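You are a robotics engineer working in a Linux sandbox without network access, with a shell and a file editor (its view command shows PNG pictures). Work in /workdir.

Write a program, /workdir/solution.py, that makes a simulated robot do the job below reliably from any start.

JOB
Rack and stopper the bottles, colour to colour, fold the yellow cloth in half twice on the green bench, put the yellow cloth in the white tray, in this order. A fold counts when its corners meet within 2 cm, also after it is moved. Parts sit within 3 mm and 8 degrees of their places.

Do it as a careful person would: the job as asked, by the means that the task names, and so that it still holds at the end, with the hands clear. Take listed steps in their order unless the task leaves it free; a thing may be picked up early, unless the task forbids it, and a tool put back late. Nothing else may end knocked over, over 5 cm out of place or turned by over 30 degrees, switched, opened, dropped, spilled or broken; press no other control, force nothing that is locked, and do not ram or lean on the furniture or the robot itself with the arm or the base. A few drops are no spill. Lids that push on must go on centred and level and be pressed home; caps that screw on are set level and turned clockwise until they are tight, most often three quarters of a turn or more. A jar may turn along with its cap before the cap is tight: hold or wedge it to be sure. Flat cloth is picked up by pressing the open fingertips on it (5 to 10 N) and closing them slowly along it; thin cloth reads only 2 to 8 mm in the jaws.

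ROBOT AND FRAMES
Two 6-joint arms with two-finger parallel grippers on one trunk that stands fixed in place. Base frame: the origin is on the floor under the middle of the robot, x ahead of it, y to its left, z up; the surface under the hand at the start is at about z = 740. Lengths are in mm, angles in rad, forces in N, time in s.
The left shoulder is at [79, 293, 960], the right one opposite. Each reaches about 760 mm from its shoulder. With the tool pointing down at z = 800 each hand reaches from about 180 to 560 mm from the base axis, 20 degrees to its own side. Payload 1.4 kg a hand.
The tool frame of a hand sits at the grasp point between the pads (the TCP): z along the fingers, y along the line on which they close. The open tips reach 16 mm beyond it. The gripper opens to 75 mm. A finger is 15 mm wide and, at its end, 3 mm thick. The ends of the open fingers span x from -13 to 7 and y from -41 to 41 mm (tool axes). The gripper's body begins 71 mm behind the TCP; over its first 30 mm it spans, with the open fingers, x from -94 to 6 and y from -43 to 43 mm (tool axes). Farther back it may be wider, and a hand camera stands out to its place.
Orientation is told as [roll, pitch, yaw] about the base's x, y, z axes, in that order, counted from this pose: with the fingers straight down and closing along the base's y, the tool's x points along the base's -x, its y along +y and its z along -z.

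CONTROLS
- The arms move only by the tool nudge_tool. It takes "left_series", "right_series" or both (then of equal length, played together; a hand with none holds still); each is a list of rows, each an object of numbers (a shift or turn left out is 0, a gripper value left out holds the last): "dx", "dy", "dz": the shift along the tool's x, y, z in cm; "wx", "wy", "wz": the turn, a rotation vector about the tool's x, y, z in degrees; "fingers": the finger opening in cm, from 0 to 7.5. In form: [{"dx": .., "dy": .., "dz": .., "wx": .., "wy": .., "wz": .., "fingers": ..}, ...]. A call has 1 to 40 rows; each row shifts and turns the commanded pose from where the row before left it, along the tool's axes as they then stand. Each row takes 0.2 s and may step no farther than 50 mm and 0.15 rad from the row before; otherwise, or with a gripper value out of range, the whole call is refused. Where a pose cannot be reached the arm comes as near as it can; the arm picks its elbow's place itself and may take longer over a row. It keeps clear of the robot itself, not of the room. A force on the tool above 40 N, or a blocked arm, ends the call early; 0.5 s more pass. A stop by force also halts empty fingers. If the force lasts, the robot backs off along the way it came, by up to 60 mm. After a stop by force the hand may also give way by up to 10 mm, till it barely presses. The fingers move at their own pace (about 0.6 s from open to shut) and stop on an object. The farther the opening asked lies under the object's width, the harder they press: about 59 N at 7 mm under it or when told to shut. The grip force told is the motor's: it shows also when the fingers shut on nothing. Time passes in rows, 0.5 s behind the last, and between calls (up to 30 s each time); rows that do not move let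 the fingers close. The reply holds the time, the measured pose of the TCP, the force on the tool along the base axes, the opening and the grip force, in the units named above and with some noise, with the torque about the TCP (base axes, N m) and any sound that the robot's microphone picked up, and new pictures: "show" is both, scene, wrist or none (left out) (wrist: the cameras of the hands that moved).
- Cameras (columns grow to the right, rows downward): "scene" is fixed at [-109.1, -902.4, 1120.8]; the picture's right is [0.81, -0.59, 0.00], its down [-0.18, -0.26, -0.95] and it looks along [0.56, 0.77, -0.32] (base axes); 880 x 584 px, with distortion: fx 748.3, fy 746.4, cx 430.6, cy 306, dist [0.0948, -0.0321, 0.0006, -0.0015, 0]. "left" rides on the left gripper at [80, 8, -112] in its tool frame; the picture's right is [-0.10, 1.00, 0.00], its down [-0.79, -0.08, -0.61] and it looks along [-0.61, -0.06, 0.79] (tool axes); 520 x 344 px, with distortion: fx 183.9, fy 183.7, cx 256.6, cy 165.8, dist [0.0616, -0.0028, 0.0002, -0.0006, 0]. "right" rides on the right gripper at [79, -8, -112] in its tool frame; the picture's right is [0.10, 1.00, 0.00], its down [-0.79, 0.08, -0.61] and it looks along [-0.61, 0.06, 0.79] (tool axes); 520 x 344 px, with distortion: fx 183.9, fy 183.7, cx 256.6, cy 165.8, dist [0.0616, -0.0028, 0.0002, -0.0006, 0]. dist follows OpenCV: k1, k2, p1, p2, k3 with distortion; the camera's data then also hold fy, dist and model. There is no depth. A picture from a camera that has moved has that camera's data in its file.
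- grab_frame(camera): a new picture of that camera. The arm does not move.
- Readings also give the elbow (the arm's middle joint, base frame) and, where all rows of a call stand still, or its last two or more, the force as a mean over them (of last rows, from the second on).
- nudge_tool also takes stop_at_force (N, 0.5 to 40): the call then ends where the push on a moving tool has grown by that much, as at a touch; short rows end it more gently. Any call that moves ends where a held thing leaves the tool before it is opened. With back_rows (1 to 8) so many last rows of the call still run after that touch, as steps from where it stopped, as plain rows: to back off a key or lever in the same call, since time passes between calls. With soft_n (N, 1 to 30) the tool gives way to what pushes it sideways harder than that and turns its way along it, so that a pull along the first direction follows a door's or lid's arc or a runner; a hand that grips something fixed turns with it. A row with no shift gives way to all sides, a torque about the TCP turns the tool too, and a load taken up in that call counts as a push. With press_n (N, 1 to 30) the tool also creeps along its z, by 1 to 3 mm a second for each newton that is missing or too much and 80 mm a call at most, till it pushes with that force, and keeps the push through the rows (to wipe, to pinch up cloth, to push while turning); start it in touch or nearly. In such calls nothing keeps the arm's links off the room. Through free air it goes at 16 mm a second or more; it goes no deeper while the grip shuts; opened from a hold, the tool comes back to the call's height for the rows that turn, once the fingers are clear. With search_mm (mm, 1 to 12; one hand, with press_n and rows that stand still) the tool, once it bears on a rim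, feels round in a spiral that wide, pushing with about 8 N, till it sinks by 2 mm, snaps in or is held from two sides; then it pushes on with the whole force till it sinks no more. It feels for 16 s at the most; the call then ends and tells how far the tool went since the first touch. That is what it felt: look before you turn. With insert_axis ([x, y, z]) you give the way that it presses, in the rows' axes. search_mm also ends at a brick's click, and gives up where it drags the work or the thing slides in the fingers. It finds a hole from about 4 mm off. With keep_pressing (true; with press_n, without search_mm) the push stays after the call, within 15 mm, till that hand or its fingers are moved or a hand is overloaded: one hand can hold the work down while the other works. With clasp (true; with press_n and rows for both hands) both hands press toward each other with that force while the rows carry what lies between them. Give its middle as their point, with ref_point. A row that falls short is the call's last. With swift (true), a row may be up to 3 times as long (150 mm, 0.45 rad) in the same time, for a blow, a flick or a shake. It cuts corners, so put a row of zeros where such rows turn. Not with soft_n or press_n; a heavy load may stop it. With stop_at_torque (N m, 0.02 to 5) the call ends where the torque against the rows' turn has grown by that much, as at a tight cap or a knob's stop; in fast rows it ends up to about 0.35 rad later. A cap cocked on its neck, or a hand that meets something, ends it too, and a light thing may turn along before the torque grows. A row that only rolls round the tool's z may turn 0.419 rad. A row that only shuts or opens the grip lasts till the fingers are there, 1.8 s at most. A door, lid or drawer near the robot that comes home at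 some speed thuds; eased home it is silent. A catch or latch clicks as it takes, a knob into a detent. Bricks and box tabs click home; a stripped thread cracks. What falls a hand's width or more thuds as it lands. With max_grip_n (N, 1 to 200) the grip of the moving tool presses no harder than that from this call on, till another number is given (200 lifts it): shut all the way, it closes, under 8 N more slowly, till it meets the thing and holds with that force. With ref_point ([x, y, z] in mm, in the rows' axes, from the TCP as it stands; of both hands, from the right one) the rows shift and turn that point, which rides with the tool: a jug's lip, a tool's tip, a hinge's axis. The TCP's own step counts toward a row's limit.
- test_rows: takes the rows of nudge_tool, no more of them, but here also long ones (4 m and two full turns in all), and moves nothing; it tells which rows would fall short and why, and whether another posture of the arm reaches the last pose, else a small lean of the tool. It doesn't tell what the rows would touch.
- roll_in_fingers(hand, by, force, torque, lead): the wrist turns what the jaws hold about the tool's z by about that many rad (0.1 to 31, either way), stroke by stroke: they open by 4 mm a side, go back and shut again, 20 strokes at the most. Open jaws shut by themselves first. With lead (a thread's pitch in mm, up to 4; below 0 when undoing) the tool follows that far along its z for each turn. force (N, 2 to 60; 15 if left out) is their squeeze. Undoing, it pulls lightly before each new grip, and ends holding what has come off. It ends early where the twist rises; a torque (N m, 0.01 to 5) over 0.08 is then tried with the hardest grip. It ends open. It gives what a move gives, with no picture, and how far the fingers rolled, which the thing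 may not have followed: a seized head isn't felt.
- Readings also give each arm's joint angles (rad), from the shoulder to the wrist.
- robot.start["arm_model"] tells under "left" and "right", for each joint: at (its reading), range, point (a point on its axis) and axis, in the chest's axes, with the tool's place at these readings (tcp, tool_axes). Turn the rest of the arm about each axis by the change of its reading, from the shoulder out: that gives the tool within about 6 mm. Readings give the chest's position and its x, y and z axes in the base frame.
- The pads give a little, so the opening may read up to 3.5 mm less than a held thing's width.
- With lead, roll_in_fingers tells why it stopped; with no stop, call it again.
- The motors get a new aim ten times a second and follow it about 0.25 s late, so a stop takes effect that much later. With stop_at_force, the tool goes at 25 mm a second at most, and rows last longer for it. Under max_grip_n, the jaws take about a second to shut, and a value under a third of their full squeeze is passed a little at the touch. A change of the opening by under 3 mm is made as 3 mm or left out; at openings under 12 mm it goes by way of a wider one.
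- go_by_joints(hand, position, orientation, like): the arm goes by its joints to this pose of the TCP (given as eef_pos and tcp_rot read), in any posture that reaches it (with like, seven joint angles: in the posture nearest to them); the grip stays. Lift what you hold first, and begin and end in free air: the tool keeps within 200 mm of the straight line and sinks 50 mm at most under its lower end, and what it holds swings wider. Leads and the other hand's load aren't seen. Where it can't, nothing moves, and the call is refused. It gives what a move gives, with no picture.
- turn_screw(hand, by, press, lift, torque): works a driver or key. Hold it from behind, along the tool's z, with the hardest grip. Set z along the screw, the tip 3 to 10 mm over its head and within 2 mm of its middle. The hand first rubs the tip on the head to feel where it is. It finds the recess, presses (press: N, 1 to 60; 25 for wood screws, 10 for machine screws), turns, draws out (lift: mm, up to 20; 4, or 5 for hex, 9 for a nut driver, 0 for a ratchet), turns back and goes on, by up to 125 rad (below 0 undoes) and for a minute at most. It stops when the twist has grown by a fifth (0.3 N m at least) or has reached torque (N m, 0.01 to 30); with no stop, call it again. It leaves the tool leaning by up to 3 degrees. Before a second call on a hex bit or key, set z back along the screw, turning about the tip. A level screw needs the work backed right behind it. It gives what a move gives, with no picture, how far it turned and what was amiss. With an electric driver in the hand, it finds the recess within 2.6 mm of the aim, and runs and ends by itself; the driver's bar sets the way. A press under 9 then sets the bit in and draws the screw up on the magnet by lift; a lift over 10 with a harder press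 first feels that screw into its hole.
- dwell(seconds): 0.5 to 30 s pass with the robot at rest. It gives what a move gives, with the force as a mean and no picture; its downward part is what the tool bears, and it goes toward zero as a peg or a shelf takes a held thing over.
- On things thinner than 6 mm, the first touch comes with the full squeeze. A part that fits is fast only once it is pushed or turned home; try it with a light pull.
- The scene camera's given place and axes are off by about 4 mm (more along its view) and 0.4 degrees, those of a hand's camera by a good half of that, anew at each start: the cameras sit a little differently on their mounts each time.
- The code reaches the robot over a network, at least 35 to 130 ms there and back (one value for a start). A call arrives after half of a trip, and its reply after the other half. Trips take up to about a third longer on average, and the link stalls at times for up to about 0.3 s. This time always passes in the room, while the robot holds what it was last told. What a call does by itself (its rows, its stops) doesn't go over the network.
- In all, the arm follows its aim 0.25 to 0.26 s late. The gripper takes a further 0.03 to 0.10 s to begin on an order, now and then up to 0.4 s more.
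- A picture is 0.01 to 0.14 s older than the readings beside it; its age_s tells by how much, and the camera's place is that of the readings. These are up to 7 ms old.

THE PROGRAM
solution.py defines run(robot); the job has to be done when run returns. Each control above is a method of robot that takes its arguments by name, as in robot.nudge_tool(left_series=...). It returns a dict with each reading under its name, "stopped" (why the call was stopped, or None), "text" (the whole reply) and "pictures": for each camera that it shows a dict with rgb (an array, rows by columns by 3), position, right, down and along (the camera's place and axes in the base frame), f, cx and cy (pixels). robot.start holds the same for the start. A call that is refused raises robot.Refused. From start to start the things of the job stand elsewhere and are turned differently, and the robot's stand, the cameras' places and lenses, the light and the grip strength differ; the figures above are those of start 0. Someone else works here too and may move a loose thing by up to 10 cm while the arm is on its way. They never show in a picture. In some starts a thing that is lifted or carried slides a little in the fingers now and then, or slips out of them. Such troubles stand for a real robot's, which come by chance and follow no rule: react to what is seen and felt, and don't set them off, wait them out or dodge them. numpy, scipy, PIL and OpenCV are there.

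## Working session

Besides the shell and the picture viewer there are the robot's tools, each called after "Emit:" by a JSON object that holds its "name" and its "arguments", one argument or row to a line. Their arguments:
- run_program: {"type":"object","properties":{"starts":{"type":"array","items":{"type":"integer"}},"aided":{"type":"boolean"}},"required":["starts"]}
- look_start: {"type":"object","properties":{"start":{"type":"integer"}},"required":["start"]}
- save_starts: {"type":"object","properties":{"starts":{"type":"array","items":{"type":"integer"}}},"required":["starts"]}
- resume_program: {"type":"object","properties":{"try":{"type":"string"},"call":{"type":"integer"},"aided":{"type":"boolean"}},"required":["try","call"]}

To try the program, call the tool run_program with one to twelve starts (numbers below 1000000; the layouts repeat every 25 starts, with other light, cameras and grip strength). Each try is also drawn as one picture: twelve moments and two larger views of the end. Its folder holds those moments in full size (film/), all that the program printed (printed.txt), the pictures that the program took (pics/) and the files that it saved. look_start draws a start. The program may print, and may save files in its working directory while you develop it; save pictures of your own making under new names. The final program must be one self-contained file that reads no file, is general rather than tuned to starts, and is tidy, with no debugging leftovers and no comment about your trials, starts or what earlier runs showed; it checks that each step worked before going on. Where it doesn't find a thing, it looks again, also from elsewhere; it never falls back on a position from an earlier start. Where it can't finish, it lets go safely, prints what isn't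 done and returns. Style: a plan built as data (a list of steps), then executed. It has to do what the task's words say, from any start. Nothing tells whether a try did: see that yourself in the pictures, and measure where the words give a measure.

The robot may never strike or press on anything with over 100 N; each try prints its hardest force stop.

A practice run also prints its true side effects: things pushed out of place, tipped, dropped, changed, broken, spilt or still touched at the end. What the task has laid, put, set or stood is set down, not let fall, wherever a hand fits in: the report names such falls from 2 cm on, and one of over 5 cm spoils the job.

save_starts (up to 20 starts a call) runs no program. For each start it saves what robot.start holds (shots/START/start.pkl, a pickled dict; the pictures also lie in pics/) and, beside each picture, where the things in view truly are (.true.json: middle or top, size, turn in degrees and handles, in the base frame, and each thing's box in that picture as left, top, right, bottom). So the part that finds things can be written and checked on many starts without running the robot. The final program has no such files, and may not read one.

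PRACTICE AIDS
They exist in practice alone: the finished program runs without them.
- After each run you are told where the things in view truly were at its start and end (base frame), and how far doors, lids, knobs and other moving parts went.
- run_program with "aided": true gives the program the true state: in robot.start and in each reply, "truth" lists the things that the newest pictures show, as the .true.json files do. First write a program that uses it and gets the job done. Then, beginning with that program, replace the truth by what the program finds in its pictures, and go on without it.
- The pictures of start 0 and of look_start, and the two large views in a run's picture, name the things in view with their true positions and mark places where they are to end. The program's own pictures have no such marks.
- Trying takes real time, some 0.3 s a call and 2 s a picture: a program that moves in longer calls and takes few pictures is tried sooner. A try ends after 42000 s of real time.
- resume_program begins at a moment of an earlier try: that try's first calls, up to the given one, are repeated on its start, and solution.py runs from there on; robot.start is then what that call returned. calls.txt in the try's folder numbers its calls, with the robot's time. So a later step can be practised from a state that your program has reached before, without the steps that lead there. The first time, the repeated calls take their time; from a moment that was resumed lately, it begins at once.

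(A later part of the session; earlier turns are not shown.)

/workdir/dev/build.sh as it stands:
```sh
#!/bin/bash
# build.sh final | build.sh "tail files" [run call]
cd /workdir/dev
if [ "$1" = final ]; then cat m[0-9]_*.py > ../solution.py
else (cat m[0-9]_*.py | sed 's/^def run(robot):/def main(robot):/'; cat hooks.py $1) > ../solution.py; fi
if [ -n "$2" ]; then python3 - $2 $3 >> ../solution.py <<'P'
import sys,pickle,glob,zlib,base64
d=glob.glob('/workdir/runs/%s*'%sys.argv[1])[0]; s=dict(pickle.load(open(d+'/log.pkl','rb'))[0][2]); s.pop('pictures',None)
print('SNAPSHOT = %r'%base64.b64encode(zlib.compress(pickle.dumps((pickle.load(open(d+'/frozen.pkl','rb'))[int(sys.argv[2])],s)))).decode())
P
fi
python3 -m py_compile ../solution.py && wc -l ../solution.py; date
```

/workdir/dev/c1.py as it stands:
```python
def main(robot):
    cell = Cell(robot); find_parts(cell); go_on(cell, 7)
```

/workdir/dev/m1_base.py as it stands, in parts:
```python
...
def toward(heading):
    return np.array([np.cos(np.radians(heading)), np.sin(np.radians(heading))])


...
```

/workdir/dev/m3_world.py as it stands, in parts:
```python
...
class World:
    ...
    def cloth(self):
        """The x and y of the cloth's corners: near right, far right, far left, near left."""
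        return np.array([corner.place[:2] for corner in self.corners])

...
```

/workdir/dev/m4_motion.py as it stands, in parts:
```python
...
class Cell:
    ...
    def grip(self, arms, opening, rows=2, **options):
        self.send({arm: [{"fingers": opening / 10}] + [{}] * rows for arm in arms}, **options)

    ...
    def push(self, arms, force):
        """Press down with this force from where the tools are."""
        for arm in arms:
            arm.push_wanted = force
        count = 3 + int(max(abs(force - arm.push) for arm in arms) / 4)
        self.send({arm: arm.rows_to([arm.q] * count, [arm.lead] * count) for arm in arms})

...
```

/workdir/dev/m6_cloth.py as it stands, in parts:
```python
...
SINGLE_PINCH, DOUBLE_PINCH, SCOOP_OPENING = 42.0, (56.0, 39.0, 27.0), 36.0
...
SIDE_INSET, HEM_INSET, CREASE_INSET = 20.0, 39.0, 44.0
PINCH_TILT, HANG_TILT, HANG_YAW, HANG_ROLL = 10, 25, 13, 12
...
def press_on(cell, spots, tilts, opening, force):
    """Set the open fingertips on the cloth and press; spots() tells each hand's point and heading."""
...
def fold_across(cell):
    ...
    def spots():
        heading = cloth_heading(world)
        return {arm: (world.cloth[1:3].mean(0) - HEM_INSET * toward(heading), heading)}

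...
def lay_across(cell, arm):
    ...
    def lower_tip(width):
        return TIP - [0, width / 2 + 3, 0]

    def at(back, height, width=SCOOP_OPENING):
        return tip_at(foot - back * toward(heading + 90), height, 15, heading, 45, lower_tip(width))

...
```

```bash
cd /workdir/dev; for f in h.sh m.sh c.sh c4.py v4.py g7.py g8.py g9.py g12.py sc.py w.py last.sh l2.sh; do echo "## $f"; cat $f; done; diff old/m6_094.py m6_cloth.py
```

```text
## h.sh
#!/bin/bash
# h.sh RUN_start CALL "dict args"
cd /workdir/dev; ./m.sh "${T:-g2.py}" "{0: dict($3)}" $1 $2 > /dev/null
## m.sh
#!/bin/bash
# m.sh "tails" "{start: dict(...), ...}"  : per-start parameters (dev only), keyed by the scene camera's place
cd /workdir/dev; python3 - "$2" > par.py <<'P'
import sys,pickle
d=eval(sys.argv[1]); T={round(float(pickle.load(open('/workdir/shots/%d/start.pkl'%n,'rb'))['pictures']['scene']['position'][0]),1):v for n,v in d.items()}
print('PAR = {}\n_run0 = run\ndef run(robot):\n    T = %r\n    if "SNAPSHOT" not in globals(): PAR.update(T[min(T, key=lambda k: abs(k - robot.start["pictures"]["scene"]["position"][0]))])\n    else: PAR.update(list(T.values())[0])\n    print("RESULT", PAR); _run0(robot)'%T)
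P
./build.sh "par.py $1" $3 $4
## c.sh
#!/bin/bash
# one line per start for cloth runs
python3 - "$@" <<'Q'
import sys,glob,re,numpy as np
for r in sys.argv[1:]:
  for d in sorted(glob.glob('/workdir/runs/%s*'%r), key=lambda d:int(d.split('start')[1])):
    t=open(d+'/printed.txt').read().replace('np.float64',''); o=[d.split('/')[-1].replace('_start','/')]
    m=re.search(r'RESULT (\{.*\})',t); o.append(m.group(1).replace("'",'').replace(' ','') if m else '')
    for m in list(re.finditer(r'RESULT half.*rel \[\[(-?\d+),(-?\d+),.*?\],\[(-?\d+),(-?\d+),.*?\],\[(-?\d+),(-?\d+)',t))[:1]:
        v=list(map(int,m.groups())); o.append('f1 R%d,%d L%d,%d'%(v[2]-v[0],v[3]-v[1],v[4],v[5]))
    for m in re.finditer(r'RESULT inset (.*)',t):
        v=np.array(eval(m[1])); o.append('in%.0f,%.0f'%(v[[0,3],0].mean(),v[[0,3],1].mean()))
    for m in re.finditer(r'RESULT pinch 2 .*\]\] (\S+) (\d+) true (.*)',t):
        v=np.array(eval(m[3])); o.append('p %.0f,%.0f/%.0f,%.0f w%s'%(v[[0,3],0].mean(),(v[0,1]-v[3,1])/2,v[1:3,0].mean(),(v[1,1]-v[2,1])/2,m[1]))
    o+=['s%s'%m[1] for m in re.finditer(r'RESULT scoop (\S+)',t)]
    w=re.findall(r'RESULT way .* (\S+)\n',t)
    if w: o[-1]+='>'+w[-1]
    for k in ('quarter','end'):
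        for m in list(re.finditer(r'RESULT %s(.*)rel (\S+) FAR (\d+)'%k,t))[:1]:
            o.append('%s %s'%(k[0].upper(),m[3])+' '+re.sub(r',-?\d+\]',']',m[2])[1:-1]+(' h%.0f'%float(re.search(r'\] (\S+) at',m[1])[1]) if k=='quarter' else ''))
    o+= [l[9:100] for l in t.split('\n') if re.search('^Trying|Error|^Not done|FAILED|MOVED',l)][:2]
    print(' | '.join(o))
Q
## c4.py
SCOOPS = [('base', {}), ('roll48', dict(roll=48)), ('deep14', dict(deep=14)), ('deep3', dict(deep=3)), ('up8', dict(up=8, deep=10)), ('r45adv', dict(roll=45, adv=8, deep=6))]
def scoop_variant(cell, name, v):
    world, arm = cell.world, cell.right
    near_right, far_right = world.cloth[:2]; heading = bearing(far_right - near_right)
    foot = far_right - v.get('inset', CREASE_INSET) * toward(heading) + v.get('deep', 8) * toward(heading + 90)
    W, roll, adv, up, tilt = v.get('open', 36), v.get('roll', 35), v.get('adv', 0), v.get('up', 2), v.get('tilt', 15)
    start = v.get('deep', 8) + 16
    lower_tip = lambda width: TIP - [0, width / 2 + 3, 0]
    at = lambda back, height, width=W: tip_at(foot - back * toward(heading + 90), height, tilt, heading, roll, lower_tip(width))
    cell.move(arm, at(start, 50), fingers=W)
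    c0 = true_corners(); o = []; T = np.array(TRUE['cloth']['corners']); T = T[np.argsort(T[:, 1])[:2]]; T = T[np.argsort(T[:, 0])]
    n = toward(bearing(T[1] - T[0]) + 90); o.append('in %.0f z%.0f' % ((foot - T[1, :2]) @ n, T[1, 2] - BENCH))
    def note(): d = true_corners() - c0; o.append(str((d[[2, 1, 0]] - d[3])[:, :2].round().astype(int).tolist()).replace(' ', ''))
    cell.move(arm, at(start, 8), step=10)
    cell.move(arm, at(start, 0), step=4, free=False)
    cell.push([arm], 3); cell.world.touch(arm, lower_tip(W), BENCH, 0.5); cell.push([arm], 0)
    cell.move(arm, at(start, 8), step=4)
    cell.move(arm, at(start - 7, v.get('skid', 2.7) + 1.3), at(0, v.get('skid', 2.7)), step=4, free=False)
    if PAR.get('pics'): cell.look(arm, [])
    widths = [*np.linspace(W, 12, 8)[1:], 6, 0]
    postures, leads = arm.plan([at(-adv * (1 - width / W), 2 + up * (1 - width / W), width) for width in widths for _ in range(2)])
    rows, arm.lead = arm.rows_to(postures, leads), leads[-1]
    for row, width in zip(rows[::2], widths): row["fingers"] = width / 10
    with suppress(Trouble): cell.send({arm: rows}, max_grip_n=200)
    with suppress(Trouble): shut_on_cloth(cell, [arm])
    note(); low = apply(arm.pose, lower_tip(0)); o.append('w%.1f tip %.0f,%.0f' % (arm.width, (low[:2] - foot) @ toward(heading + 90), low[2] - BENCH))
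    world.forget_cloth((12, 9, 5, 7)); point = HOME[0]
    def hanging(left, height):
        poses = [tip_at(point + [0, left], height, HANG_TILT, HANG_YAW, roll) for roll in range(HANG_ROLL, 45, 3)]
        return next((goal for goal in poses if arm.room(goal) > 15), poses[-1])
    for stations in ([tip_at(foot, 40, tilt, heading, 35), tip_at(foot + [0, 50], 120, 20, heading, 25), hanging(70, 198), hanging(140, 198), hanging(135, 188)], [hanging(90, 166), hanging(-45, 118), tip_at(point - [0, 140], 12, PINCH_TILT, 4, 32)]):
        cell.trace([{arm: station} for station in stations], step=11)
    w = arm.width; cell.grip([arm], 24); world.forget_cloth((12, 9, 5, 7)); world.cloth_edge = tuple(tip_of(arm)[:2] + [-75, 80]); cell.rise(arm, BENCH + 125, step=12)
    note(); print('RESULT VAR', name, ' '.join(o), 'w%.1f' % w, 'FAR', spread().split('FAR ')[1])
HOME = []
_lay0 = lay_across
def lay_across(cell, arm): HOME.append(tip_of(arm)[:2]); _lay0(cell, arm)
def main(robot):
    cell = Cell(robot); find_parts(cell); go_on(cell, 7, 9)
    if not attempt(cell, fold_across, PLAN[9]): return
    k = PAR['k']
    for name, v in (SCOOPS + SCOOPS)[k % len(SCOOPS):][:PAR.get('n', 6)]:
        if not attempt(cell, check_quartered, PLAN[9]) or int(spread().split('FAR ')[1]) > 70: return
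        try: scoop_variant(cell, name, v)
        except Trouble as t: print('RESULT VAR', name, 'TROUBLE', t); let_go(cell)
## v4.py
import sys,glob,re,collections
R=collections.defaultdict(list)
for r in sys.argv[1:]:
  for d in sorted(glob.glob('/workdir/runs/%s*'%r), key=lambda d:int(d.split('start')[1])):
    t=open(d+'/printed.txt').read(); Q=re.findall(r'RESULT quarter.*FAR (\d+)',t)
    for k,m in enumerate(re.finditer(r'RESULT VAR (\S+) (.*)',t)):
        x=re.match(r'in (\S+) z(\S+) (\S+) w(\S+) tip (\S+) (\S+) w(\S+) FAR (\d+)',m[2])
        if not x: R[m[1]].append(m[2][:40]); continue
        if int(Q[k])<=20: R[m[1]].append('%s.%d %s>%s%s'%(d.split('start')[1],k,Q[k],x[8],' '+x[6] if int(x[8])>17 else ''))
for k,v in R.items(): print(k,' | '.join(v))
## g7.py
def main(robot):
    cell = thaw(robot); arm = cell.right
    globals().update(PAR)
    lay_across(cell, arm); print('RESULT VAR', PAR, spread())
## g8.py
def main(robot):
    cell = thaw(robot); world, arm = cell.world, cell.right
    near_right, far_right = world.cloth[:2]; heading = bearing(far_right - near_right)
    foot = far_right - PAR.get('inset', CREASE_INSET) * toward(heading) + PAR.get('deep', 8) * toward(heading + 90)
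    W, roll, adv, up, tilt = PAR.get('open', 36), PAR.get('roll', 35), PAR.get('adv', 0), PAR.get('up', 2), PAR.get('tilt', 15)
    lower_tip = lambda width: TIP - [0, width / 2 + 3, 0]
    at = lambda back, height, width=W: tip_at(foot - back * toward(heading + 90), height, tilt, heading, roll, lower_tip(width))
    c0 = true_corners(); o = [spread().split('rel ')[1]]
    def note(): o.append(str((true_corners() - c0)[:, :2].round().astype(int).tolist()).replace(' ', ''))
    cell.move(arm, at(24, 50), fingers=W)
    cell.move(arm, at(24, 8), step=10)
    cell.move(arm, at(24, 0), step=4, free=False)
    cell.push([arm], 3); cell.world.touch(arm, lower_tip(W), BENCH, 0.5); cell.push([arm], 0)
    cell.move(arm, at(24, 8), step=4)
    if PAR.get('pics'): snap(cell, arm)
    cell.move(arm, at(17, 4), at(0, 2.7), step=4, free=False); note()
    if PAR.get('pics'): snap(cell, arm)
    widths = [*np.linspace(W, 12, 8)[1:], 6, 0]
    postures, leads = arm.plan([at(-adv * (1 - width / W), 2 + up * (1 - width / W), width) for width in widths for _ in range(2)])
    rows, arm.lead = arm.rows_to(postures, leads), leads[-1]
    for row, width in zip(rows[::2], widths): row["fingers"] = width / 10
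    with suppress(Trouble): cell.send({arm: rows}, max_grip_n=200)
    shut_on_cloth(cell, [arm]); note()
    if PAR.get('pics'): snap(cell, arm)
    for g in (tip_at(foot, 40, tilt, heading, 35), tip_at(foot + [0, 50], 120, tilt, heading, 30), tip_at(foot + [40, 60], 180, tilt, heading, 25)): cell.trace([{arm: g}], step=10)
    for g in (tip_at(foot + [40, 20], 140, tilt, heading, 25), tip_at(foot + [40, -10], 40, tilt, heading, 25))[:0]: cell.trace([{arm: g}], step=10)
    print('RESULT VAR', PAR, ' '.join(o), 'w%.1f' % arm.width, 'hang', spread().split('rel ')[1])
## g9.py
_shut1 = _shut0
def _shut0(cell, arms):
    if len(arms) == 1 and PAR.get('mid') and not DONE:
        DONE.append(1); t0 = true_corners()
        cell.grip(arms, PAR['mid'], rows=PAR.get('rows', 1), max_grip_n=200); d = true_corners() - t0
        print('RESULT stage', cell.right.width, 'low %.0f top %.0f' % ((d[0, 1] - d[3, 1]) / 2, (d[1, 1] - d[2, 1]) / 2))
        z = tip_of(arms[0]); cell.push(arms, PAR.get('light', 1))
        if PAR.get('lift'):
            for _ in range(3):
                if tip_of(arms[0])[2] - z[2] < PAR['lift'] - 1: cell.move(arms[0], shifted(arms[0].pose, z + UP * PAR['lift'] - tip_of(arms[0])), rows=2, free=False) if 0 else cell.move(arms[0], shifted(arms[0].pose, z + UP * PAR['lift'] - tip_of(arms[0])), free=False)
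        d = true_corners() - t0; print('RESULT stage 2', tip_of(arms[0]) - z, 'low %.0f top %.0f' % ((d[0, 1] - d[3, 1]) / 2, (d[1, 1] - d[2, 1]) / 2))
    _shut1(cell, arms)
DONE = []
def main(robot):
    cell = thaw(robot); arm = cell.right
    globals().update(PAR)
    cell.push([arm], 0); cell.rise(arm, BENCH + 100, step=12); find_cloth(cell, arm)
    attempt(cell, fold_across, PLAN[9]); print('RESULT VAR', PAR, arm.width, spread().split('rel ')[1])
## g12.py
def main(robot):
    cell = thaw(robot); world, arm = cell.world, cell.right
    near_right, far_right = world.cloth[:2]; heading = bearing(far_right - near_right)
    deep = PAR.get('deep', 11); foot = far_right - PAR.get('inset', CREASE_INSET) * toward(heading) + deep * toward(heading + 90)
    W, roll, tilt = PAR.get('open', 36), PAR.get('roll', 45), 15; b = deep + 16
    lower_tip = lambda width: TIP - [0, width / 2 + 3, 0]
    at = lambda back, height, width=W: tip_at(foot - back * toward(heading + 90), height, tilt, heading, roll, lower_tip(width))
    cell.move(arm, at(b, 50), fingers=W); c0 = true_corners()
    def note():
        cell.send({arm: [{}]}, show='wrist'); low = apply(arm.pose, lower_tip(arm.width))
        print('RESULT VAR w%.0f tip %.0f,%.0f' % (arm.width, (low[:2] - foot) @ toward(heading + 90), low[2] - BENCH), str((true_corners() - c0)[:, :2].round().astype(int).tolist()).replace(' ', ''), TRUE['cloth']['top_z'])
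    cell.move(arm, at(b, 8), step=10); cell.move(arm, at(b, 0), step=4, free=False)
    cell.push([arm], 3); cell.world.touch(arm, lower_tip(W), BENCH, 0.5); cell.push([arm], 0)
    cell.move(arm, at(b, 8), step=4); note()
    cell.move(arm, at(b - 7, 4), at(0, 2.7), step=4, free=False); note()
    for width in (28, 20, 13, 0):
        with suppress(Trouble): cell.glide({arm: [at(0, 4 - 2 * width / W, width)] * 3}, fingers=width, free=False)
        note()
## sc.py
import sys,glob,re,numpy as np
for r in sys.argv[1:]:
  for d in sorted(glob.glob('/workdir/runs/%s*'%r), key=lambda d:int(d.split('start')[1])):
    t=open(d+'/printed.txt').read(); i=t.find('===== put')
    if i<0: continue
    C=np.array(eval(re.findall(r'CLOTH (\[\[.*?\]\])',t[:i])[-1])); o=[]; last=C[:,:2]-C[3,:2]; n0=re.search(r'#(\d+)',t[i:])[1]
    for m in re.finditer(r'#(\d+) \S+ (\S+) R\[.*?\] t\d+ w(\S+).*\n(?:   CLOTH (\[\[.*?\]\]))?',t[i:]):
        if m[4]:
            c=np.array(eval(m[4])); c=c[:,:2]-c[3,:2]; dd=c-last
            if np.abs(dd).max()>=5: o.append('%s+%d w%s %s'%(m[2][:5],int(m[1])-int(n0),m[3],str(dd[:3].tolist()).replace(' ','')[1:-1])); last=c
    print(d[-2:],'#%d'%(int(n0)-1),' | '.join(o))
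## w.py
import sys,glob,re,numpy as np
for r in sys.argv[1:]:
  for d in sorted(glob.glob('/workdir/runs/%s*'%r), key=lambda d:int(d.split('start')[1])):
    t=open(d+'/printed.txt').read(); i=t.find('RESULT pinch 2')
    if i<0: continue
    u=t[i:]; u=u[:u.find('RESULT quarter')] if 'RESULT quarter' in u else u
    w=re.findall(r'#(\d+) .* R\[(.*?)\] t\d+ w(\S+)',u)[:4]; C=re.findall(r'CLOTH (\[\[.*?\]\])',u)
    hang=(np.array(eval(C[1]))-np.array(w[1][1].split(),float)).round().astype(int).tolist() if len(C)>1 and len(w)>1 else ''
    q=re.search(r'RESULT quarter.*FAR (\d+)',t) or re.search(r'RESULT VAR.*FAR (\d+)',t)
    print(d[-12:].split('/')[-1].replace('_start','/'),'#%d'%(int(w[0][0])-2) if w else '',re.search(r'\]\] (\S+)',u)[1],[x[2] for x in w[:3]],str(hang).replace(' ',''),q and q[1])
## last.sh
#!/bin/bash
d=$(ls -d /workdir/runs/* | tail -1); basename $d; grep "RESULT [${1:-V}]\|Error\|Trouble\|TROUBLE" $d/printed.txt | cut -c8-${2:-150}
## l2.sh
#!/bin/bash
d=$(ls -d /workdir/runs/* | tail -1); grep "RESULT [Vps]\|Error\|Trouble\|TROUBLE" $d/printed.txt | cut -c8-150; python3 w.py $(basename $d) | tr -d "'"
6c6,7
< SINGLE_PINCH, DOUBLE_PINCH, SCOOP_OPENING = 42.0, 46.0, 36.0
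---
> SINGLE_PINCH, DOUBLE_PINCH, SCOOP_OPENING = 42.0, (56.0, 39.0, 27.0), 36.0
> TWO_LAYERS = 2.6
8c9
< PINCH_TILT, HANG_TILT = 10.0, 26.0
---
> PINCH_TILT, HANG_TILT, HANG_YAW, HANG_ROLL = 10, 25, 13, 12
121c122
<                      np.max((world.cloth_rim - world.cloth[0]) @ toward(heading + 90))])
---
>                      np.percentile((world.cloth_rim - world.cloth[0]) @ toward(heading + 90), 85)])
236,245d236
<     def lift(point, heading):
<         """The hand leans as the cloth wants to hang, so that no pleat forms."""
<         return [tip_at(point, 30, PINCH_TILT, heading), tip_at(point + [0, 20], 120, HANG_TILT, heading, 10)] + [
<             tip_at(point + [0, y], height, HANG_TILT, 8, roll) for y, height, roll in
<             ((70, 198, 30), (170, 198, 40), (165, 188, 40))]
< 
<     def lay(point):
<         """The hanging ends skim the bench until they all trail; only then does the hand come down."""
<         return [tip_at(point - [0, 45], 118, HANG_TILT, 8, 40), tip_at(point - [0, 140], 12, PINCH_TILT, 4, 32)]
< 
248,249c239,257
<     press_on(cell, spots, {arm: PINCH_TILT}, DOUBLE_PINCH, 7)
<     heading = cloth_heading(world)
---
>     press_on(cell, spots, {arm: PINCH_TILT}, DOUBLE_PINCH[0], 7)
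>     raise_ridge(cell, arm)
>     lay_across(cell, arm)
> 
> 
> def raise_ridge(cell, arm):
>     """Draw both layers up into a low ridge from a wide opening, then press again close beside it."""
>     pressed = arm.pose
>     with suppress(Trouble):
>         cell.grip([arm], DOUBLE_PINCH[1], rows=1, max_grip_n=200)
>     cell.push([arm], 0)
>     cell.move(arm, shifted(pressed, UP * 7), step=4, free=False)
>     cell.grip([arm], DOUBLE_PINCH[2], rows=1)
>     cell.move(arm, pressed, step=4, free=False)
>     cell.push([arm], 7)
> 
> 
> def lay_across(cell, arm):
>     world, heading = cell.world, cloth_heading(cell.world)
251a260,263
>     if arm.width < TWO_LAYERS:
>         with suppress(Trouble):
>             cell.grip([arm], SINGLE_PINCH)
>         raise Trouble("the fingers got hold of the upper layer only")
254c266,276
<     for stations in (lift(point, heading), lay(point)):
---
> 
>     def hanging(left, height):
>         """The hand leans as the cloth wants to hang, so that no pleat forms, and rolls no more than it must."""
>         poses = [tip_at(point + [0, left], height, HANG_TILT, HANG_YAW, roll) for roll in range(HANG_ROLL, 45, 3)]
>         return next((goal for goal in poses if arm.room(goal) > 15), poses[-1])
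> 
>     lift = [tip_at(point, 30, PINCH_TILT, heading), tip_at(point + [0, 20], 120, HANG_TILT, heading, 10),
>             hanging(70, 198), hanging(160, 198), hanging(155, 188)]
>     # The hanging ends skim the bench until they all trail; only then does the hand come down.
>     lay = [hanging(90, 166), hanging(-45, 118), tip_at(point - [0, 140], 12, PINCH_TILT, 4, 32)]
>     for stations in (lift, lay):
262c284
< def scoop(cell, arm, foot, heading, tilt):
---
> def scoop(cell, arm, foot, heading):
268c290
<         return tip_at(foot - back * toward(heading + 90), height, tilt, heading, 35, lower_tip(width))
---
>         return tip_at(foot - back * toward(heading + 90), height, 15, heading, 45, lower_tip(width))
270,272c292,294
<     cell.move(arm, at(24, 50), fingers=SCOOP_OPENING)
<     cell.move(arm, at(24, 8), step=10)
<     cell.move(arm, at(24, 0), step=4, free=False)
---
>     cell.move(arm, at(27, 50), fingers=SCOOP_OPENING)
>     cell.move(arm, at(27, 8), step=10)
>     cell.move(arm, at(27, 0), step=4, free=False)
276,277c298,299
<     cell.move(arm, at(24, 8), step=4)
<     cell.move(arm, at(17, 4), at(0, 2.7), step=4, free=False)
---
>     cell.move(arm, at(27, 8), step=4)
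>     cell.move(arm, at(20, 4), at(0, 2.7), step=4, free=False)
296c318
<     foot = far_right - CREASE_INSET * toward(heading) + 8 * toward(heading + 90)
---
>     foot = far_right - CREASE_INSET * toward(heading) + 11 * toward(heading + 90)
301c323
<         return [tip_at(foot, 40, tilt, heading, 35), tip_at(foot + [0, 50], 120, tilt, heading, 30)] + [
---
>         return [tip_at(foot, 40, tilt, heading, 40), tip_at(foot + [0, 50], 120, tilt, heading, 30)] + [
306c328
<     scoop(cell, arm, foot, heading, tilt)
---
>     scoop(cell, arm, foot, heading)
```

```bash
cd /workdir/dev; ./c.sh 111 089 | cut -c1-250; python3 sc.py 111; python3 v4.py 098
```

```text
111/50 |  | f1 R7,-2 L5,-1 | in34,2 | p 11,20/11,22 w3.9 | s3.7 | Q 18 [-9,1],[4,-11],[1,5] h-12 | E 10 [-5,0],[-1,-5],[4,-1]
111/51 |  | f1 R5,-3 L3,0 | in34,1 | p 12,22/12,23 w3.2 | s2.5 | Q 38 [-4,2],[13,-32],[1,1] h-20 | E 26 [-8,7],[9,-13],[-2,2]
111/52 |  | f1 R6,-3 L6,-1 | in34,2 | p 10,20/10,22 w4.3 | s3.5 | Q 11 [0,-3],[5,-7],[2,3] h-18 | E 23 [11,-8],[-6,-5],[17,-4]
111/53 |  | f1 R8,-1 L2,1 | in36,2 | p 10,21/10,22 w4.1 | s6.4 | Q 13 [-9,1],[1,-7],[2,3] h-13 | E 18 [-12,4],[-8,-2],[4,-4]
111/54 |  | f1 R5,-3 L1,0 | in39,4 | p 8,20/9,22 w3.0 | s3.2 | Q 22 [8,-14],[12,-19],[1,0] h-16 | E 13 [6,-3],[6,-10],[1,1]
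111/55 |  | f1 R3,-3 L2,0 | in36,4 | p 10,22/11,24 w3.5 | s3.6 | Q 14 [2,-5],[6,-10],[1,2] h-19 | E 9 [3,-1],[4,-5],[1,2]
111/56 |  | f1 R9,-1 L2,1 | in34,4 | p 11,21/10,22 w3.2 | s3.6 | Q 10 [-3,-2],[3,-7],[1,1] h-18 | E 35 [-1,1],[-17,3],[15,-11]
111/57 |  | f1 R6,-2 L3,0 | in35,4 | p 12,22/13,24 w3.4 | s3.4 | Q 11 [0,-4],[6,-8],[1,1] h-18 | E 16 [-3,4],[-7,-1],[8,-5]
111/58 |  | f1 R5,-1 L3,0 | in35,1 | p 10,22/10,22 w3.1 | s3.4 | Q 17 [3,-8],[6,-12],[2,4] h-18 | E 11 [7,-2],[8,-4],[1,4]
111/59 |  | f1 R6,-3 L3,0 | in36,3 | p 10,21/10,22 w3.0 | s3.0 | Q 9 [-6,4],[0,0],[2,2] h-18 | E 31 [-12,7],[-13,6],[12,-12]
111/60 |  | f1 R5,-2 L2,0 | in34,0 | p 12,21/12,22 w3.1 | s2.3 | Q 79 [45,-15],[63,-47],[29,-5] h-14 | E 115 [78,-26],[95,-64],[68,-28]
111/61 |  | f1 R4,-3 L3,0 | in39,4 | p 26,30/25,30 w3.5 | s6.6 | Q 12 [0,-6],[3,-10],[4,1] h-21 | E 14 [-7,4],[-1,-6],[5,-3]
089/25 |  | f1 R5,-2 L4,-1 | in33,4 | p 9,21/9,22 w3.0 | s3.3 | Q 15 [2,-13],[5,-14],[1,0] h-13 | E 10 [3,-4],[-2,-6],[6,0]
089/26 |  | f1 R6,-2 L3,0 | in34,4 | p 10,22/10,23 w5.5 | s3.4 | Q 10 [-2,-8],[2,-10],[1,-1] h-17 | E 7 [4,1],[-3,1],[1,3]
089/27 |  | f1 R5,-3 L2,-1 | in36,2 | p 10,22/10,22 w5.8 | s3.6 | Q 8 [-3,-2],[2,-6],[0,0] h-21 | E 7 [-4,1],[-4,-1],[1,1]
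089/28 |  | f1 R5,-2 L2,0 | in33,3 | p 9,21/9,22 w3.1 | s3.4 | Q 9 [0,-6],[3,-8],[1,0] h-15 | E 11 [6,-4],[6,-4],[8,-7]
089/30 |  | f1 R7,1 L2,2 | in40,4 | p 3,5/18,26 w2.1 | Q 179 [45,-151],[52,-109],[109,-142] h1 |  fold the cloth in half again: cannot find the corners of the cloth. |  fold the cloth in half again: cannot find the corners of the cloth.
089/31 |  | f1 R7,-1 L2,1 | in36,2 | p 10,20/10,22 w5.3 | s3.4 | Q 9 [-6,-1],[0,-7],[2,-1] h-21 | E 7 [-2,-1],[-1,-2],[2,2]
089/32 |  | f1 R7,-1 L2,2 | in35,2 | p 9,18/8,20 w6.4 | s6.6 | Q 15 [-13,2],[-6,-2],[2,-1] h-14 | E 25 [-9,3],[-6,-3],[13,-8]
089/33 |  | f1 R3,-3 L2,-1 | in35,2 | p 10,22/10,23 w3.6 | s3.4 | Q 48 [-3,-3],[-40,-25],[3,-4] h-19 | E 11 [0,0],[-6,0],[4,0]
089/34 |  | f1 R9,0 L3,1 | in33,-2 | p 11,22/11,23 w4.2 | s3.4 | Q 12 [-7,4],[3,-3],[4,1] h-14 | E 26 [-5,-1],[2,-5],[19,-11]
089/35 |  | f1 R4,-3 L2,-1 | in36,2 | p 10,22/10,23 w5.1 | s3.7 | Q 10 [-1,-6],[3,-9],[3,-1] h-20 | E 6 [5,-3],[-1,-3],[2,1]
089/37 |  | f1 R7,-3 L3,0 | in36,3 | p 8,21/8,22 w3.6 | s3.3 | Q 48 [-5,-3],[-41,-24],[1,-2] h-20 | E 12 [-4,-3],[-7,-1],[4,0]
089/39 |  | f1 R7,-2 L4,0 | in34,4 | p 10,22/10,23 w5.9 | s3.2 | Q 10 [-1,-6],[4,-9],[2,0] h-16 | E 8 [-2,-2],[-3,-2],[1,3]
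50 #102 trace+9 w3.7 [0,1],[-1,1],[5,-8] | trace+11 w3.5 [6,-1],[-1,2],[2,6] | trace+13 w3.5 [1,0],[-4,-8],[-1,2] | trace+14 w3.5 [-2,-1],[3,11],[-3,-6]
51 #92 trace+11 w2.4 [0,7],[-14,8],[5,17] | trace+13 w2.4 [2,1],[-6,-2],[-4,-8] | trace+14 w2.4 [-2,2],[14,14],[-5,-4] | trace+15 w2.3 [-3,-5],[2,2],[0,-3]
52 #84 trace+11 w3.5 [9,0],[-13,2],[17,2] | trace+12 w3.5 [9,0],[9,0],[3,-9] | trace+14 w3.5 [-1,-10],[2,3],[-6,-6] | trace+15 w3.5 [-5,9],[-7,-4],[2,6]
53 #86 scoop+7 w6.4 [-1,1],[-1,2],[5,-10] | trace+11 w6.2 [5,1],[-7,3],[-2,2] | trace+13 w6.2 [2,0],[0,0],[2,5] | trace+14 w6.1 [-6,4],[-3,3],[-4,-2] | trace+15 w6.1 [-3,-5],[-1,-3],[1,-2]
54 #94 scoop+7 w5.6 [0,4],[1,5],[2,-3] | trace+11 w3.2 [-2,1],[-24,-15],[0,11] | trace+13 w3.2 [1,1],[5,0],[3,7] | trace+14 w3.2 [-1,4],[13,19],[-7,-13] | trace+15 w3.2 [-2,1],[-5,1],[2,-1]
55 #102 scoop+7 w5.7 [0,2],[0,2],[2,-5] | trace+11 w3.5 [10,-1],[-1,-22],[6,9] | trace+14 w3.5 [-9,2],[1,20],[-8,-6] | trace+15 w3.5 [0,2],[-3,5],[1,1]
56 #88 scoop+7 w3.6 [1,0],[1,1],[6,-15] | trace+11 w3.4 [5,0],[-8,-18],[13,14] | trace+12 w3.4 [-1,0],[3,5],[-1,-1] | trace+13 w3.4 [4,-1],[-3,13],[1,-1] | trace+14 w3.4 [-3,3],[-7,10],[-8,-12] | trace+16 w3.4 [-4,1],[-6,-2],[3,2]
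57 #93 scoop+7 w5.4 [0,2],[0,2],[6,-14] | trace+11 w3.2 [-1,3],[-15,-12],[6,12] | trace+13 w3.2 [1,-1],[-5,0],[1,-1] | trace+14 w3.2 [-1,4],[7,14],[-6,-5]
58 #92 trace+11 w3.4 [5,5],[2,2],[-5,-1] | trace+15 w3.1 [-1,1],[0,5],[5,0]
59 #100 scoop+7 w5.3 [0,-1],[0,0],[7,-18] | trace+11 w3.0 [0,7],[-8,0],[10,20] | trace+14 w3.0 [-3,2],[-2,10],[-9,-13] | trace+15 w2.8 [-3,-6],[-3,-8],[1,-5]
60 #100 scoop+7 w2.3 [-4,2],[-5,4],[2,-11] | trace+10 w2.3 [-5,1],[-9,-13],[-10,-3] | trace+11 w2.3 [34,-26],[6,-35],[7,-12] | trace+12 w2.3 [6,4],[8,4],[4,1] | trace+13 w2.3 [7,-4],[-1,-4],[7,1] | trace+14 w2.3 [4,0],[22,26],[15,0] | trace+15 w2.3 [-5,17],[12,7],[5,11] | trace+16 w2.3 [-4,-5],[-1,-7],[8,-11]
61 #86 trace+9 w6.6 [0,1],[0,0],[1,-8] | trace+11 w6.2 [-2,7],[-5,-2],[3,8] | trace+14 w6.2 [-3,2],[0,0],[-6,-5] | trace+15 w3.9 [-3,0],[0,6],[2,-1]
base 0.0 14>13 | 4.2 20>19 [[0,-3],[1,0],[1,0]] | 5.1 20>21 [[1,0],[3,1],[3,3]] | 6.0 8>10
roll48 0.1 13>19 [[-1,1],[7,-2],[7,-2]] | 1.0 13>17 | 2.5 19>27 [[1,-1],[5,-7],[4,-11]] | 4.3 19>23 [[1,3],[5,0],[4,-1]] | 6.1 10>24 [[8,-1],[10,-13],[10,-7]] | 8.5 19>20 [[-6,4],[6,-5],[1,-2]]
deep14 0.2 19>18 [[1,-3],[3,2],[2,4]] | 1.1 17>12 | 2.0 11>16 | 8.0 13>17
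deep3 0.3 18>21 [[0,1],[0,-4],[2,-3]] | 1.2 12>65 [[-30,-3],[24,-15],[17,-9]] | 2.1 16>18 [[-1,1],[1,0],[2,2]] | 3.0 8>10 | 6.3 20>17 | 8.1 17>22 [[0,3],[6,1],[6,2]] | 9.0 10>18 [[-1,3],[6,-3],[8,-1]]
r45adv 0.5 17>19 [[-1,2],[1,-2],[0,0]] | 4.1 14>20 [[0,3],[6,-2],[7,-2]] | 5.0 14>20 [[-1,1],[11,-1],[12,-3]] | 9.2 19>22 [[1,0],[3,-2],[3,-2]] | 10.1 8>25 [[0,-6],[-4,14],[-1,12]]
up8 2.2 18>21 [[2,-3],[4,-3],[4,-1]] | 3.1 10>21 [[8,-9],[-3,1],[-7,9]] | 4.0 11>14 | 6.4 17>24 [[8,-3],[8,-4],[8,-1]] | 9.1 18>19 [[1,-2],[1,-3],[3,-2]] | 10.0 11>8
```

```bash
cd /workdir/runs; for d in $(ls -d 09[4-9]* 10* | grep -v "^098"); do echo "$d $(grep -h "RESULT VAR\|RESULT pinch 2" $d/printed.txt | cut -c8-170 | tr -d "'" | tr '\n' ' ')"; done | cut -c1-260; cd ../dev; python3 w.py 098 089 111 | cut -c1-130
```

```text
094_start33 VAR (26, 8, 22) 93,-34,62 89,-32,43 85,-34,31 96,-10,24 97,-4,20 97,-4,17 98,3,13 98,10,7 99,14,5 d [ 2 -4] VAR (26, 18, 30) 94,-9,63 91,-11,41 84,-20,27 82,-14,18 93,13,17 93,14,13 93,20,9 94,24,4 93,32,3 d [ 2 -4] VAR (22, 15, 45) 81,-11,55 80,-8
095_start0 pinch 2 [[0]] 3.8 10 true [[12, 22], [11, 24], [10, -21], [10, -20]] VAR {} at [ 453 -159  744] rel [[-5,1,-2],[8,-13,-3],[2,2,1]] FAR 19 
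096_start37 pinch 2 [[0]] 3.6 10 true [[7, 19], [7, 21], [9, -24], [10, -23]] VAR {} at [482 -74 744] rel [[-4,-4,-2],[1,-8,-3],[1,1,1]] FAR 10 
097_start34 
099_start30 pinch 2 [[0]] 3.3 10 true [[14, 21], [15, 23], [14, -22], [13, -19]] VAR {DOUBLE_PINCH: 56, mid: 24} 24.3 [[-10,7,0],[-3,0,-1],[2,0,2]] FAR 14 
100_start11 pinch 2 [[0]] 5.6 10 true [[7, 18], [8, 19], [11, -27], [11, -25]] VAR {DOUBLE_PINCH: 56, mid: 24} 24.4 [[1,-6,0],[4,-11,-2],[2,2,2]] FAR 14 
101_start3 pinch 2 [[0]] 6.8 10 true [[13, 22], [15, 24], [28, -35], [25, -32]] VAR {DOUBLE_PINCH: 56, mid: 24} 24.5 [[-15,7,0],[-77,-19,0],[1,-18,0]] FAR 79 
102_start9 pinch 2 [[0]] 4.1 10 true [[13, 22], [14, 24], [40, -44], [37, -43]] VAR {DOUBLE_PINCH: 56, mid: 24} 24.0 [[8,-10,-1],[10,-14,-3],[2,0,1]] FAR 17 
103_start11 pinch 2 [[0]] 4.8 10 true [[13, 21], [15, 23], [35, -38], [33, -33]] VAR {DOUBLE_PINCH: 56, mid: 24} 24.4 [[-5,0,-1],[4,-31,-1],[2,-15,3]] FAR 32 
104_start3 pinch 2 [[0]] 3.7 10 true [[13, 20], [15, 22], [44, -46], [43, -46]] VAR {DOUBLE_PINCH: 56, mid: 24, light: 0, lift: 3.5} 23.6 [[-2,-7,-1],[1,-12,-2],[4,-9,2]] FAR 12 
105_start11 pinch 2 [[0]] 4.0 10 true [[11, 18], [12, 19], [42, -47], [41, -46]] VAR {DOUBLE_PINCH: 56, mid: 24, light: 0, lift: 3.5} 24.0 [[1,-4,0],[14,-51,0],[1,-7,3]] FAR 53 
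106_start11 
107_start11 pinch 2 [[0]] 3.6 10 true [[6, 8], [7, 10], [5, -8], [4, -8]] VAR {pics: 1} 24.4 [[-1,-1,-1],[7,-18,-1],[1,-1,2]] FAR 19 
108_start11 pinch 2 [[0]] 2.4 10 true [[0, 0], [5, 8], [5, -5], [0, 1]] VAR {pre: 76} 24.0 [[30,-202,0],[154,-134,0],[162,-139,1]] FAR 213 
109_start3 VAR {pre: 76} 53.0 [[-1,-337,0],[1,-333,3],[3,-7,1]] FAR 337 
098/0 #64 4.6 ['4.4', '4.2', '4.2'] [[94,-164,-201],[98,-168,-202],[95,-154,-199],[94,-156,-200]] 14
098/1 #66 3.3 ['3.3', '3.3', '3.3'] [[88,-160,-191],[96,-172,-192],[94,-162,-188],[92,-160,-189]] 13
098/2 #66 3.6 ['3.6', '3.4', '3.4'] [[88,-166,-195],[94,-170,-196],[92,-160,-192],[91,-162,-193]] 11
098/3 #64 3.6 ['3.6', '3.2', '3.2'] [[86,-162,-200],[91,-166,-201],[93,-162,-197],[92,-164,-198]] 8
098/4 #64 4.3 ['4.3', '4.0', '4.0'] [[94,-162,-198],[99,-166,-199],[99,-158,-195],[98,-160,-196]] 11
098/5 #66 3.6 ['3.6', '3.6', '3.6'] [[92,-164,-200],[96,-169,-202],[96,-157,-198],[94,-160,-199]] 14
098/6 #72 3.2 ['3.2', '3.2', '3.2'] [[84,-161,-202],[91,-165,-203],[90,-159,-199],[88,-160,-200]] 8
098/7 #96 3.8 ['3.7', '3.7', '3.7'] [[89,1,-147],[97,-11,-140],[100,-7,-125],[78,8,-153]] 14
098/8 #78 3.9 ['3.9', '3.8', '3.8'] [[93,-167,-202],[98,-171,-203],[97,-161,-199],[96,-164,-200]] 13
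098/9 #78 3.4 ['3.4', '3.3', '3.3'] [[84,-158,-205],[89,-163,-207],[87,-155,-203],[84,-155,-205]] 10
098/10 #66 6.6 ['6.2', '3.4', '3.4'] [[83,-163,-199],[86,-167,-200],[87,-158,-196],[86,-160,-198]] 11
098/11 #66 5.6 ['2.8', '2.8', '2.4'] [[90,31,-141],[86,21,-145],[89,31,-143],[69,19,-164]] 37
089/25 #72 3.0 ['3.0', '3.0', '3.0'] [[83,-164,-194],[86,-166,-196],[82,-150,-194],[81,-150,-196]] 15
089/26 #76 5.5 ['3.4', '3.1', '3.1'] [[81,-8,-148],[82,-19,-148],[85,6,-138],[80,1,-146]] 10
089/27 #64 5.8 ['5.5', '3.6', '3.6'] [[96,-168,-196],[101,-172,-196],[100,-167,-192],[99,-167,-194]] 8
089/28 #70 3.1 ['3.1', '3.1', '3.1'] [[80,-160,-197],[84,-162,-198],[82,-156,-194],[81,-154,-196]] 9
089/30 #84 2.1 ['2.1', '2.1', '2.1'] [[58,-186,-193],[66,-145,-192],[121,-179,-193],[17,-34,-193]] 179
089/31 #64 5.3 ['5.3', '3.4', '3.4'] [[90,-163,-195],[97,-169,-196],[98,-164,-192],[96,-164,-193]] 9
089/32 #86 6.4 ['6.2', '6.0', '6.0'] [[68,-149,-195],[75,-154,-196],[83,-155,-194],[81,-154,-196]] 15
089/33 #66 3.6 ['3.6', '3.4', '3.4'] [[86,-164,-198],[48,-185,-198],[92,-165,-197],[89,-161,-197]] 48
089/34 #66 4.2 ['4.2', '4.0', '4.0'] [[65,-152,-195],[75,-160,-197],[76,-158,-194],[72,-156,-195]] 12
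089/35 #70 5.1 ['4.6', '4.1', '4.2'] [[89,-6,-146],[90,-14,-146],[91,-8,-132],[85,-2,-148]] 10
089/37 #66 3.6 ['3.6', '3.3', '3.3'] [[89,-165,-199],[53,-185,-199],[95,-166,-198],[94,-164,-198]] 48
089/39 #72 5.9 ['3.4', '3.2', '3.2'] [[82,-5,-147],[84,-15,-147],[84,-1,-137],[78,-1,-148]] 10
111/50 #86 3.9 ['3.9', '3.9', '3.7'] [[70,-150,-202],[82,-163,-203],[80,-149,-199],[79,-153,-201]] 18
111/51 #76 3.2 ['3.2', '3.1', '3.1'] [[79,-152,-199],[95,-188,-199],[83,-154,-196],[82,-155,-198]] 38
111/52 #68 4.3 ['4.3', '4.3', '3.9'] [[92,-163,-198],[97,-167,-198],[95,-158,-194],[92,-160,-196]] 11
111/53 #70 4.1 ['4.1', '4.0', '3.8'] [[71,-151,-200],[80,-159,-202],[83,-150,-198],[80,-153,-200]] 13
111/54 #78 3.0 ['3.0', '3.0', '3.0'] [[94,-165,-197],[98,-170,-199],[86,-152,-196],[86,-152,-198]] 22
111/55 #86 3.5 ['3.5', '3.4', '3.4'] [[88,-165,-200],[92,-170,-202],[88,-159,-198],[86,-160,-200]] 14
111/56 #72 3.2 ['3.2', '3.2', '3.2'] [[85,-164,-203],[91,-169,-204],[89,-163,-199],[87,-163,-201]] 10
111/57 #78 3.4 ['3.4', '3.2', '3.4'] [[87,-160,-196],[93,-165,-198],[88,-156,-194],[87,-157,-196]] 11
111/58 #76 3.1 ['3.1', '3.1', '3.1'] [[95,-168,-198],[98,-172,-200],[94,-157,-196],[93,-161,-198]] 17
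111/59 #84 3.0 ['3.0', '3.0', '3.0'] [[82,-166,-202],[88,-170,-203],[89,-169,-199],[87,-170,-201]] 9
111/60 #84 3.1 ['3.1', '2.7', '2.3'] [[72,-149,-200],[90,-182,-200],[55,-138,-200],[19,-131,-195]] 79
111/61 #70 3.5 ['3.5', '3.5', '3.5'] [[99,13,-141],[102,7,-139],[116,18,-118],[97,13,-144]] 12
```

```bash
cd /workdir/dev; cp m6_cloth.py old/m6_111.py; python3 - <<'P'
import re
s=open('m6_cloth.py').read()
s=s.replace("42.0, (56.0, 39.0, 27.0), 36.0","42.0, 54.0, 36.0")
a=s.index("    press_on(cell, spots, {arm: PINCH_TILT}, DOUBLE_PINCH[0], 7)"); b=s.index("def lay_across")
s=s[:a]+'''    press_on(cell, spots, {arm: PINCH_TILT}, DOUBLE_PINCH, 7)
    raise_ridge(cell, arm)
    lay_across(cell, arm)


def raise_ridge(cell, arm):
    """Draw both layers up into a ridge; the fingers then only rest on the bench."""
    with suppress(Trouble):
        cell.grip([arm], 24, rows=1, max_grip_n=200)
    cell.push([arm], 1)


'''+s[b:]
s=s.replace("world.cloth[1:3].mean(0) - HEM_INSET * toward(heading), heading)","world.cloth[1:3].mean(0) - HEM_INSET * toward(heading) + 2 * toward(heading + 90), heading)")
s=s.replace("height, 15, heading, 45, lower_tip(width))","height, 15, heading, 48, lower_tip(width))").replace("at(27,","at(24,").replace("at(20, 4)","at(17, 4)").replace("+ 11 * toward(heading + 90)","+ 8 * toward(heading + 90)")
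open('m6_cloth.py','w').write(s)
P
diff old/m6_111.py m6_cloth.py | grep '^>' ; ./build.sh c1.py
```

```text
> SINGLE_PINCH, DOUBLE_PINCH, SCOOP_OPENING = 42.0, 54.0, 36.0
>         return {arm: (world.cloth[1:3].mean(0) - HEM_INSET * toward(heading) + 2 * toward(heading + 90), heading)}
>     press_on(cell, spots, {arm: PINCH_TILT}, DOUBLE_PINCH, 7)
>     """Draw both layers up into a ridge; the fingers then only rest on the bench."""
>         cell.grip([arm], 24, rows=1, max_grip_n=200)
>     cell.push([arm], 1)
>         return tip_at(foot - back * toward(heading + 90), height, 15, heading, 48, lower_tip(width))
>     cell.move(arm, at(24, 50), fingers=SCOOP_OPENING)
>     cell.move(arm, at(24, 8), step=10)
>     cell.move(arm, at(24, 0), step=4, free=False)
>     cell.move(arm, at(24, 8), step=4)
>     cell.move(arm, at(17, 4), at(0, 2.7), step=4, free=False)
>     foot = far_right - CREASE_INSET * toward(heading) + 8 * toward(heading + 90)
1859 ../solution.py
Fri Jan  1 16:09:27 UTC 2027
```

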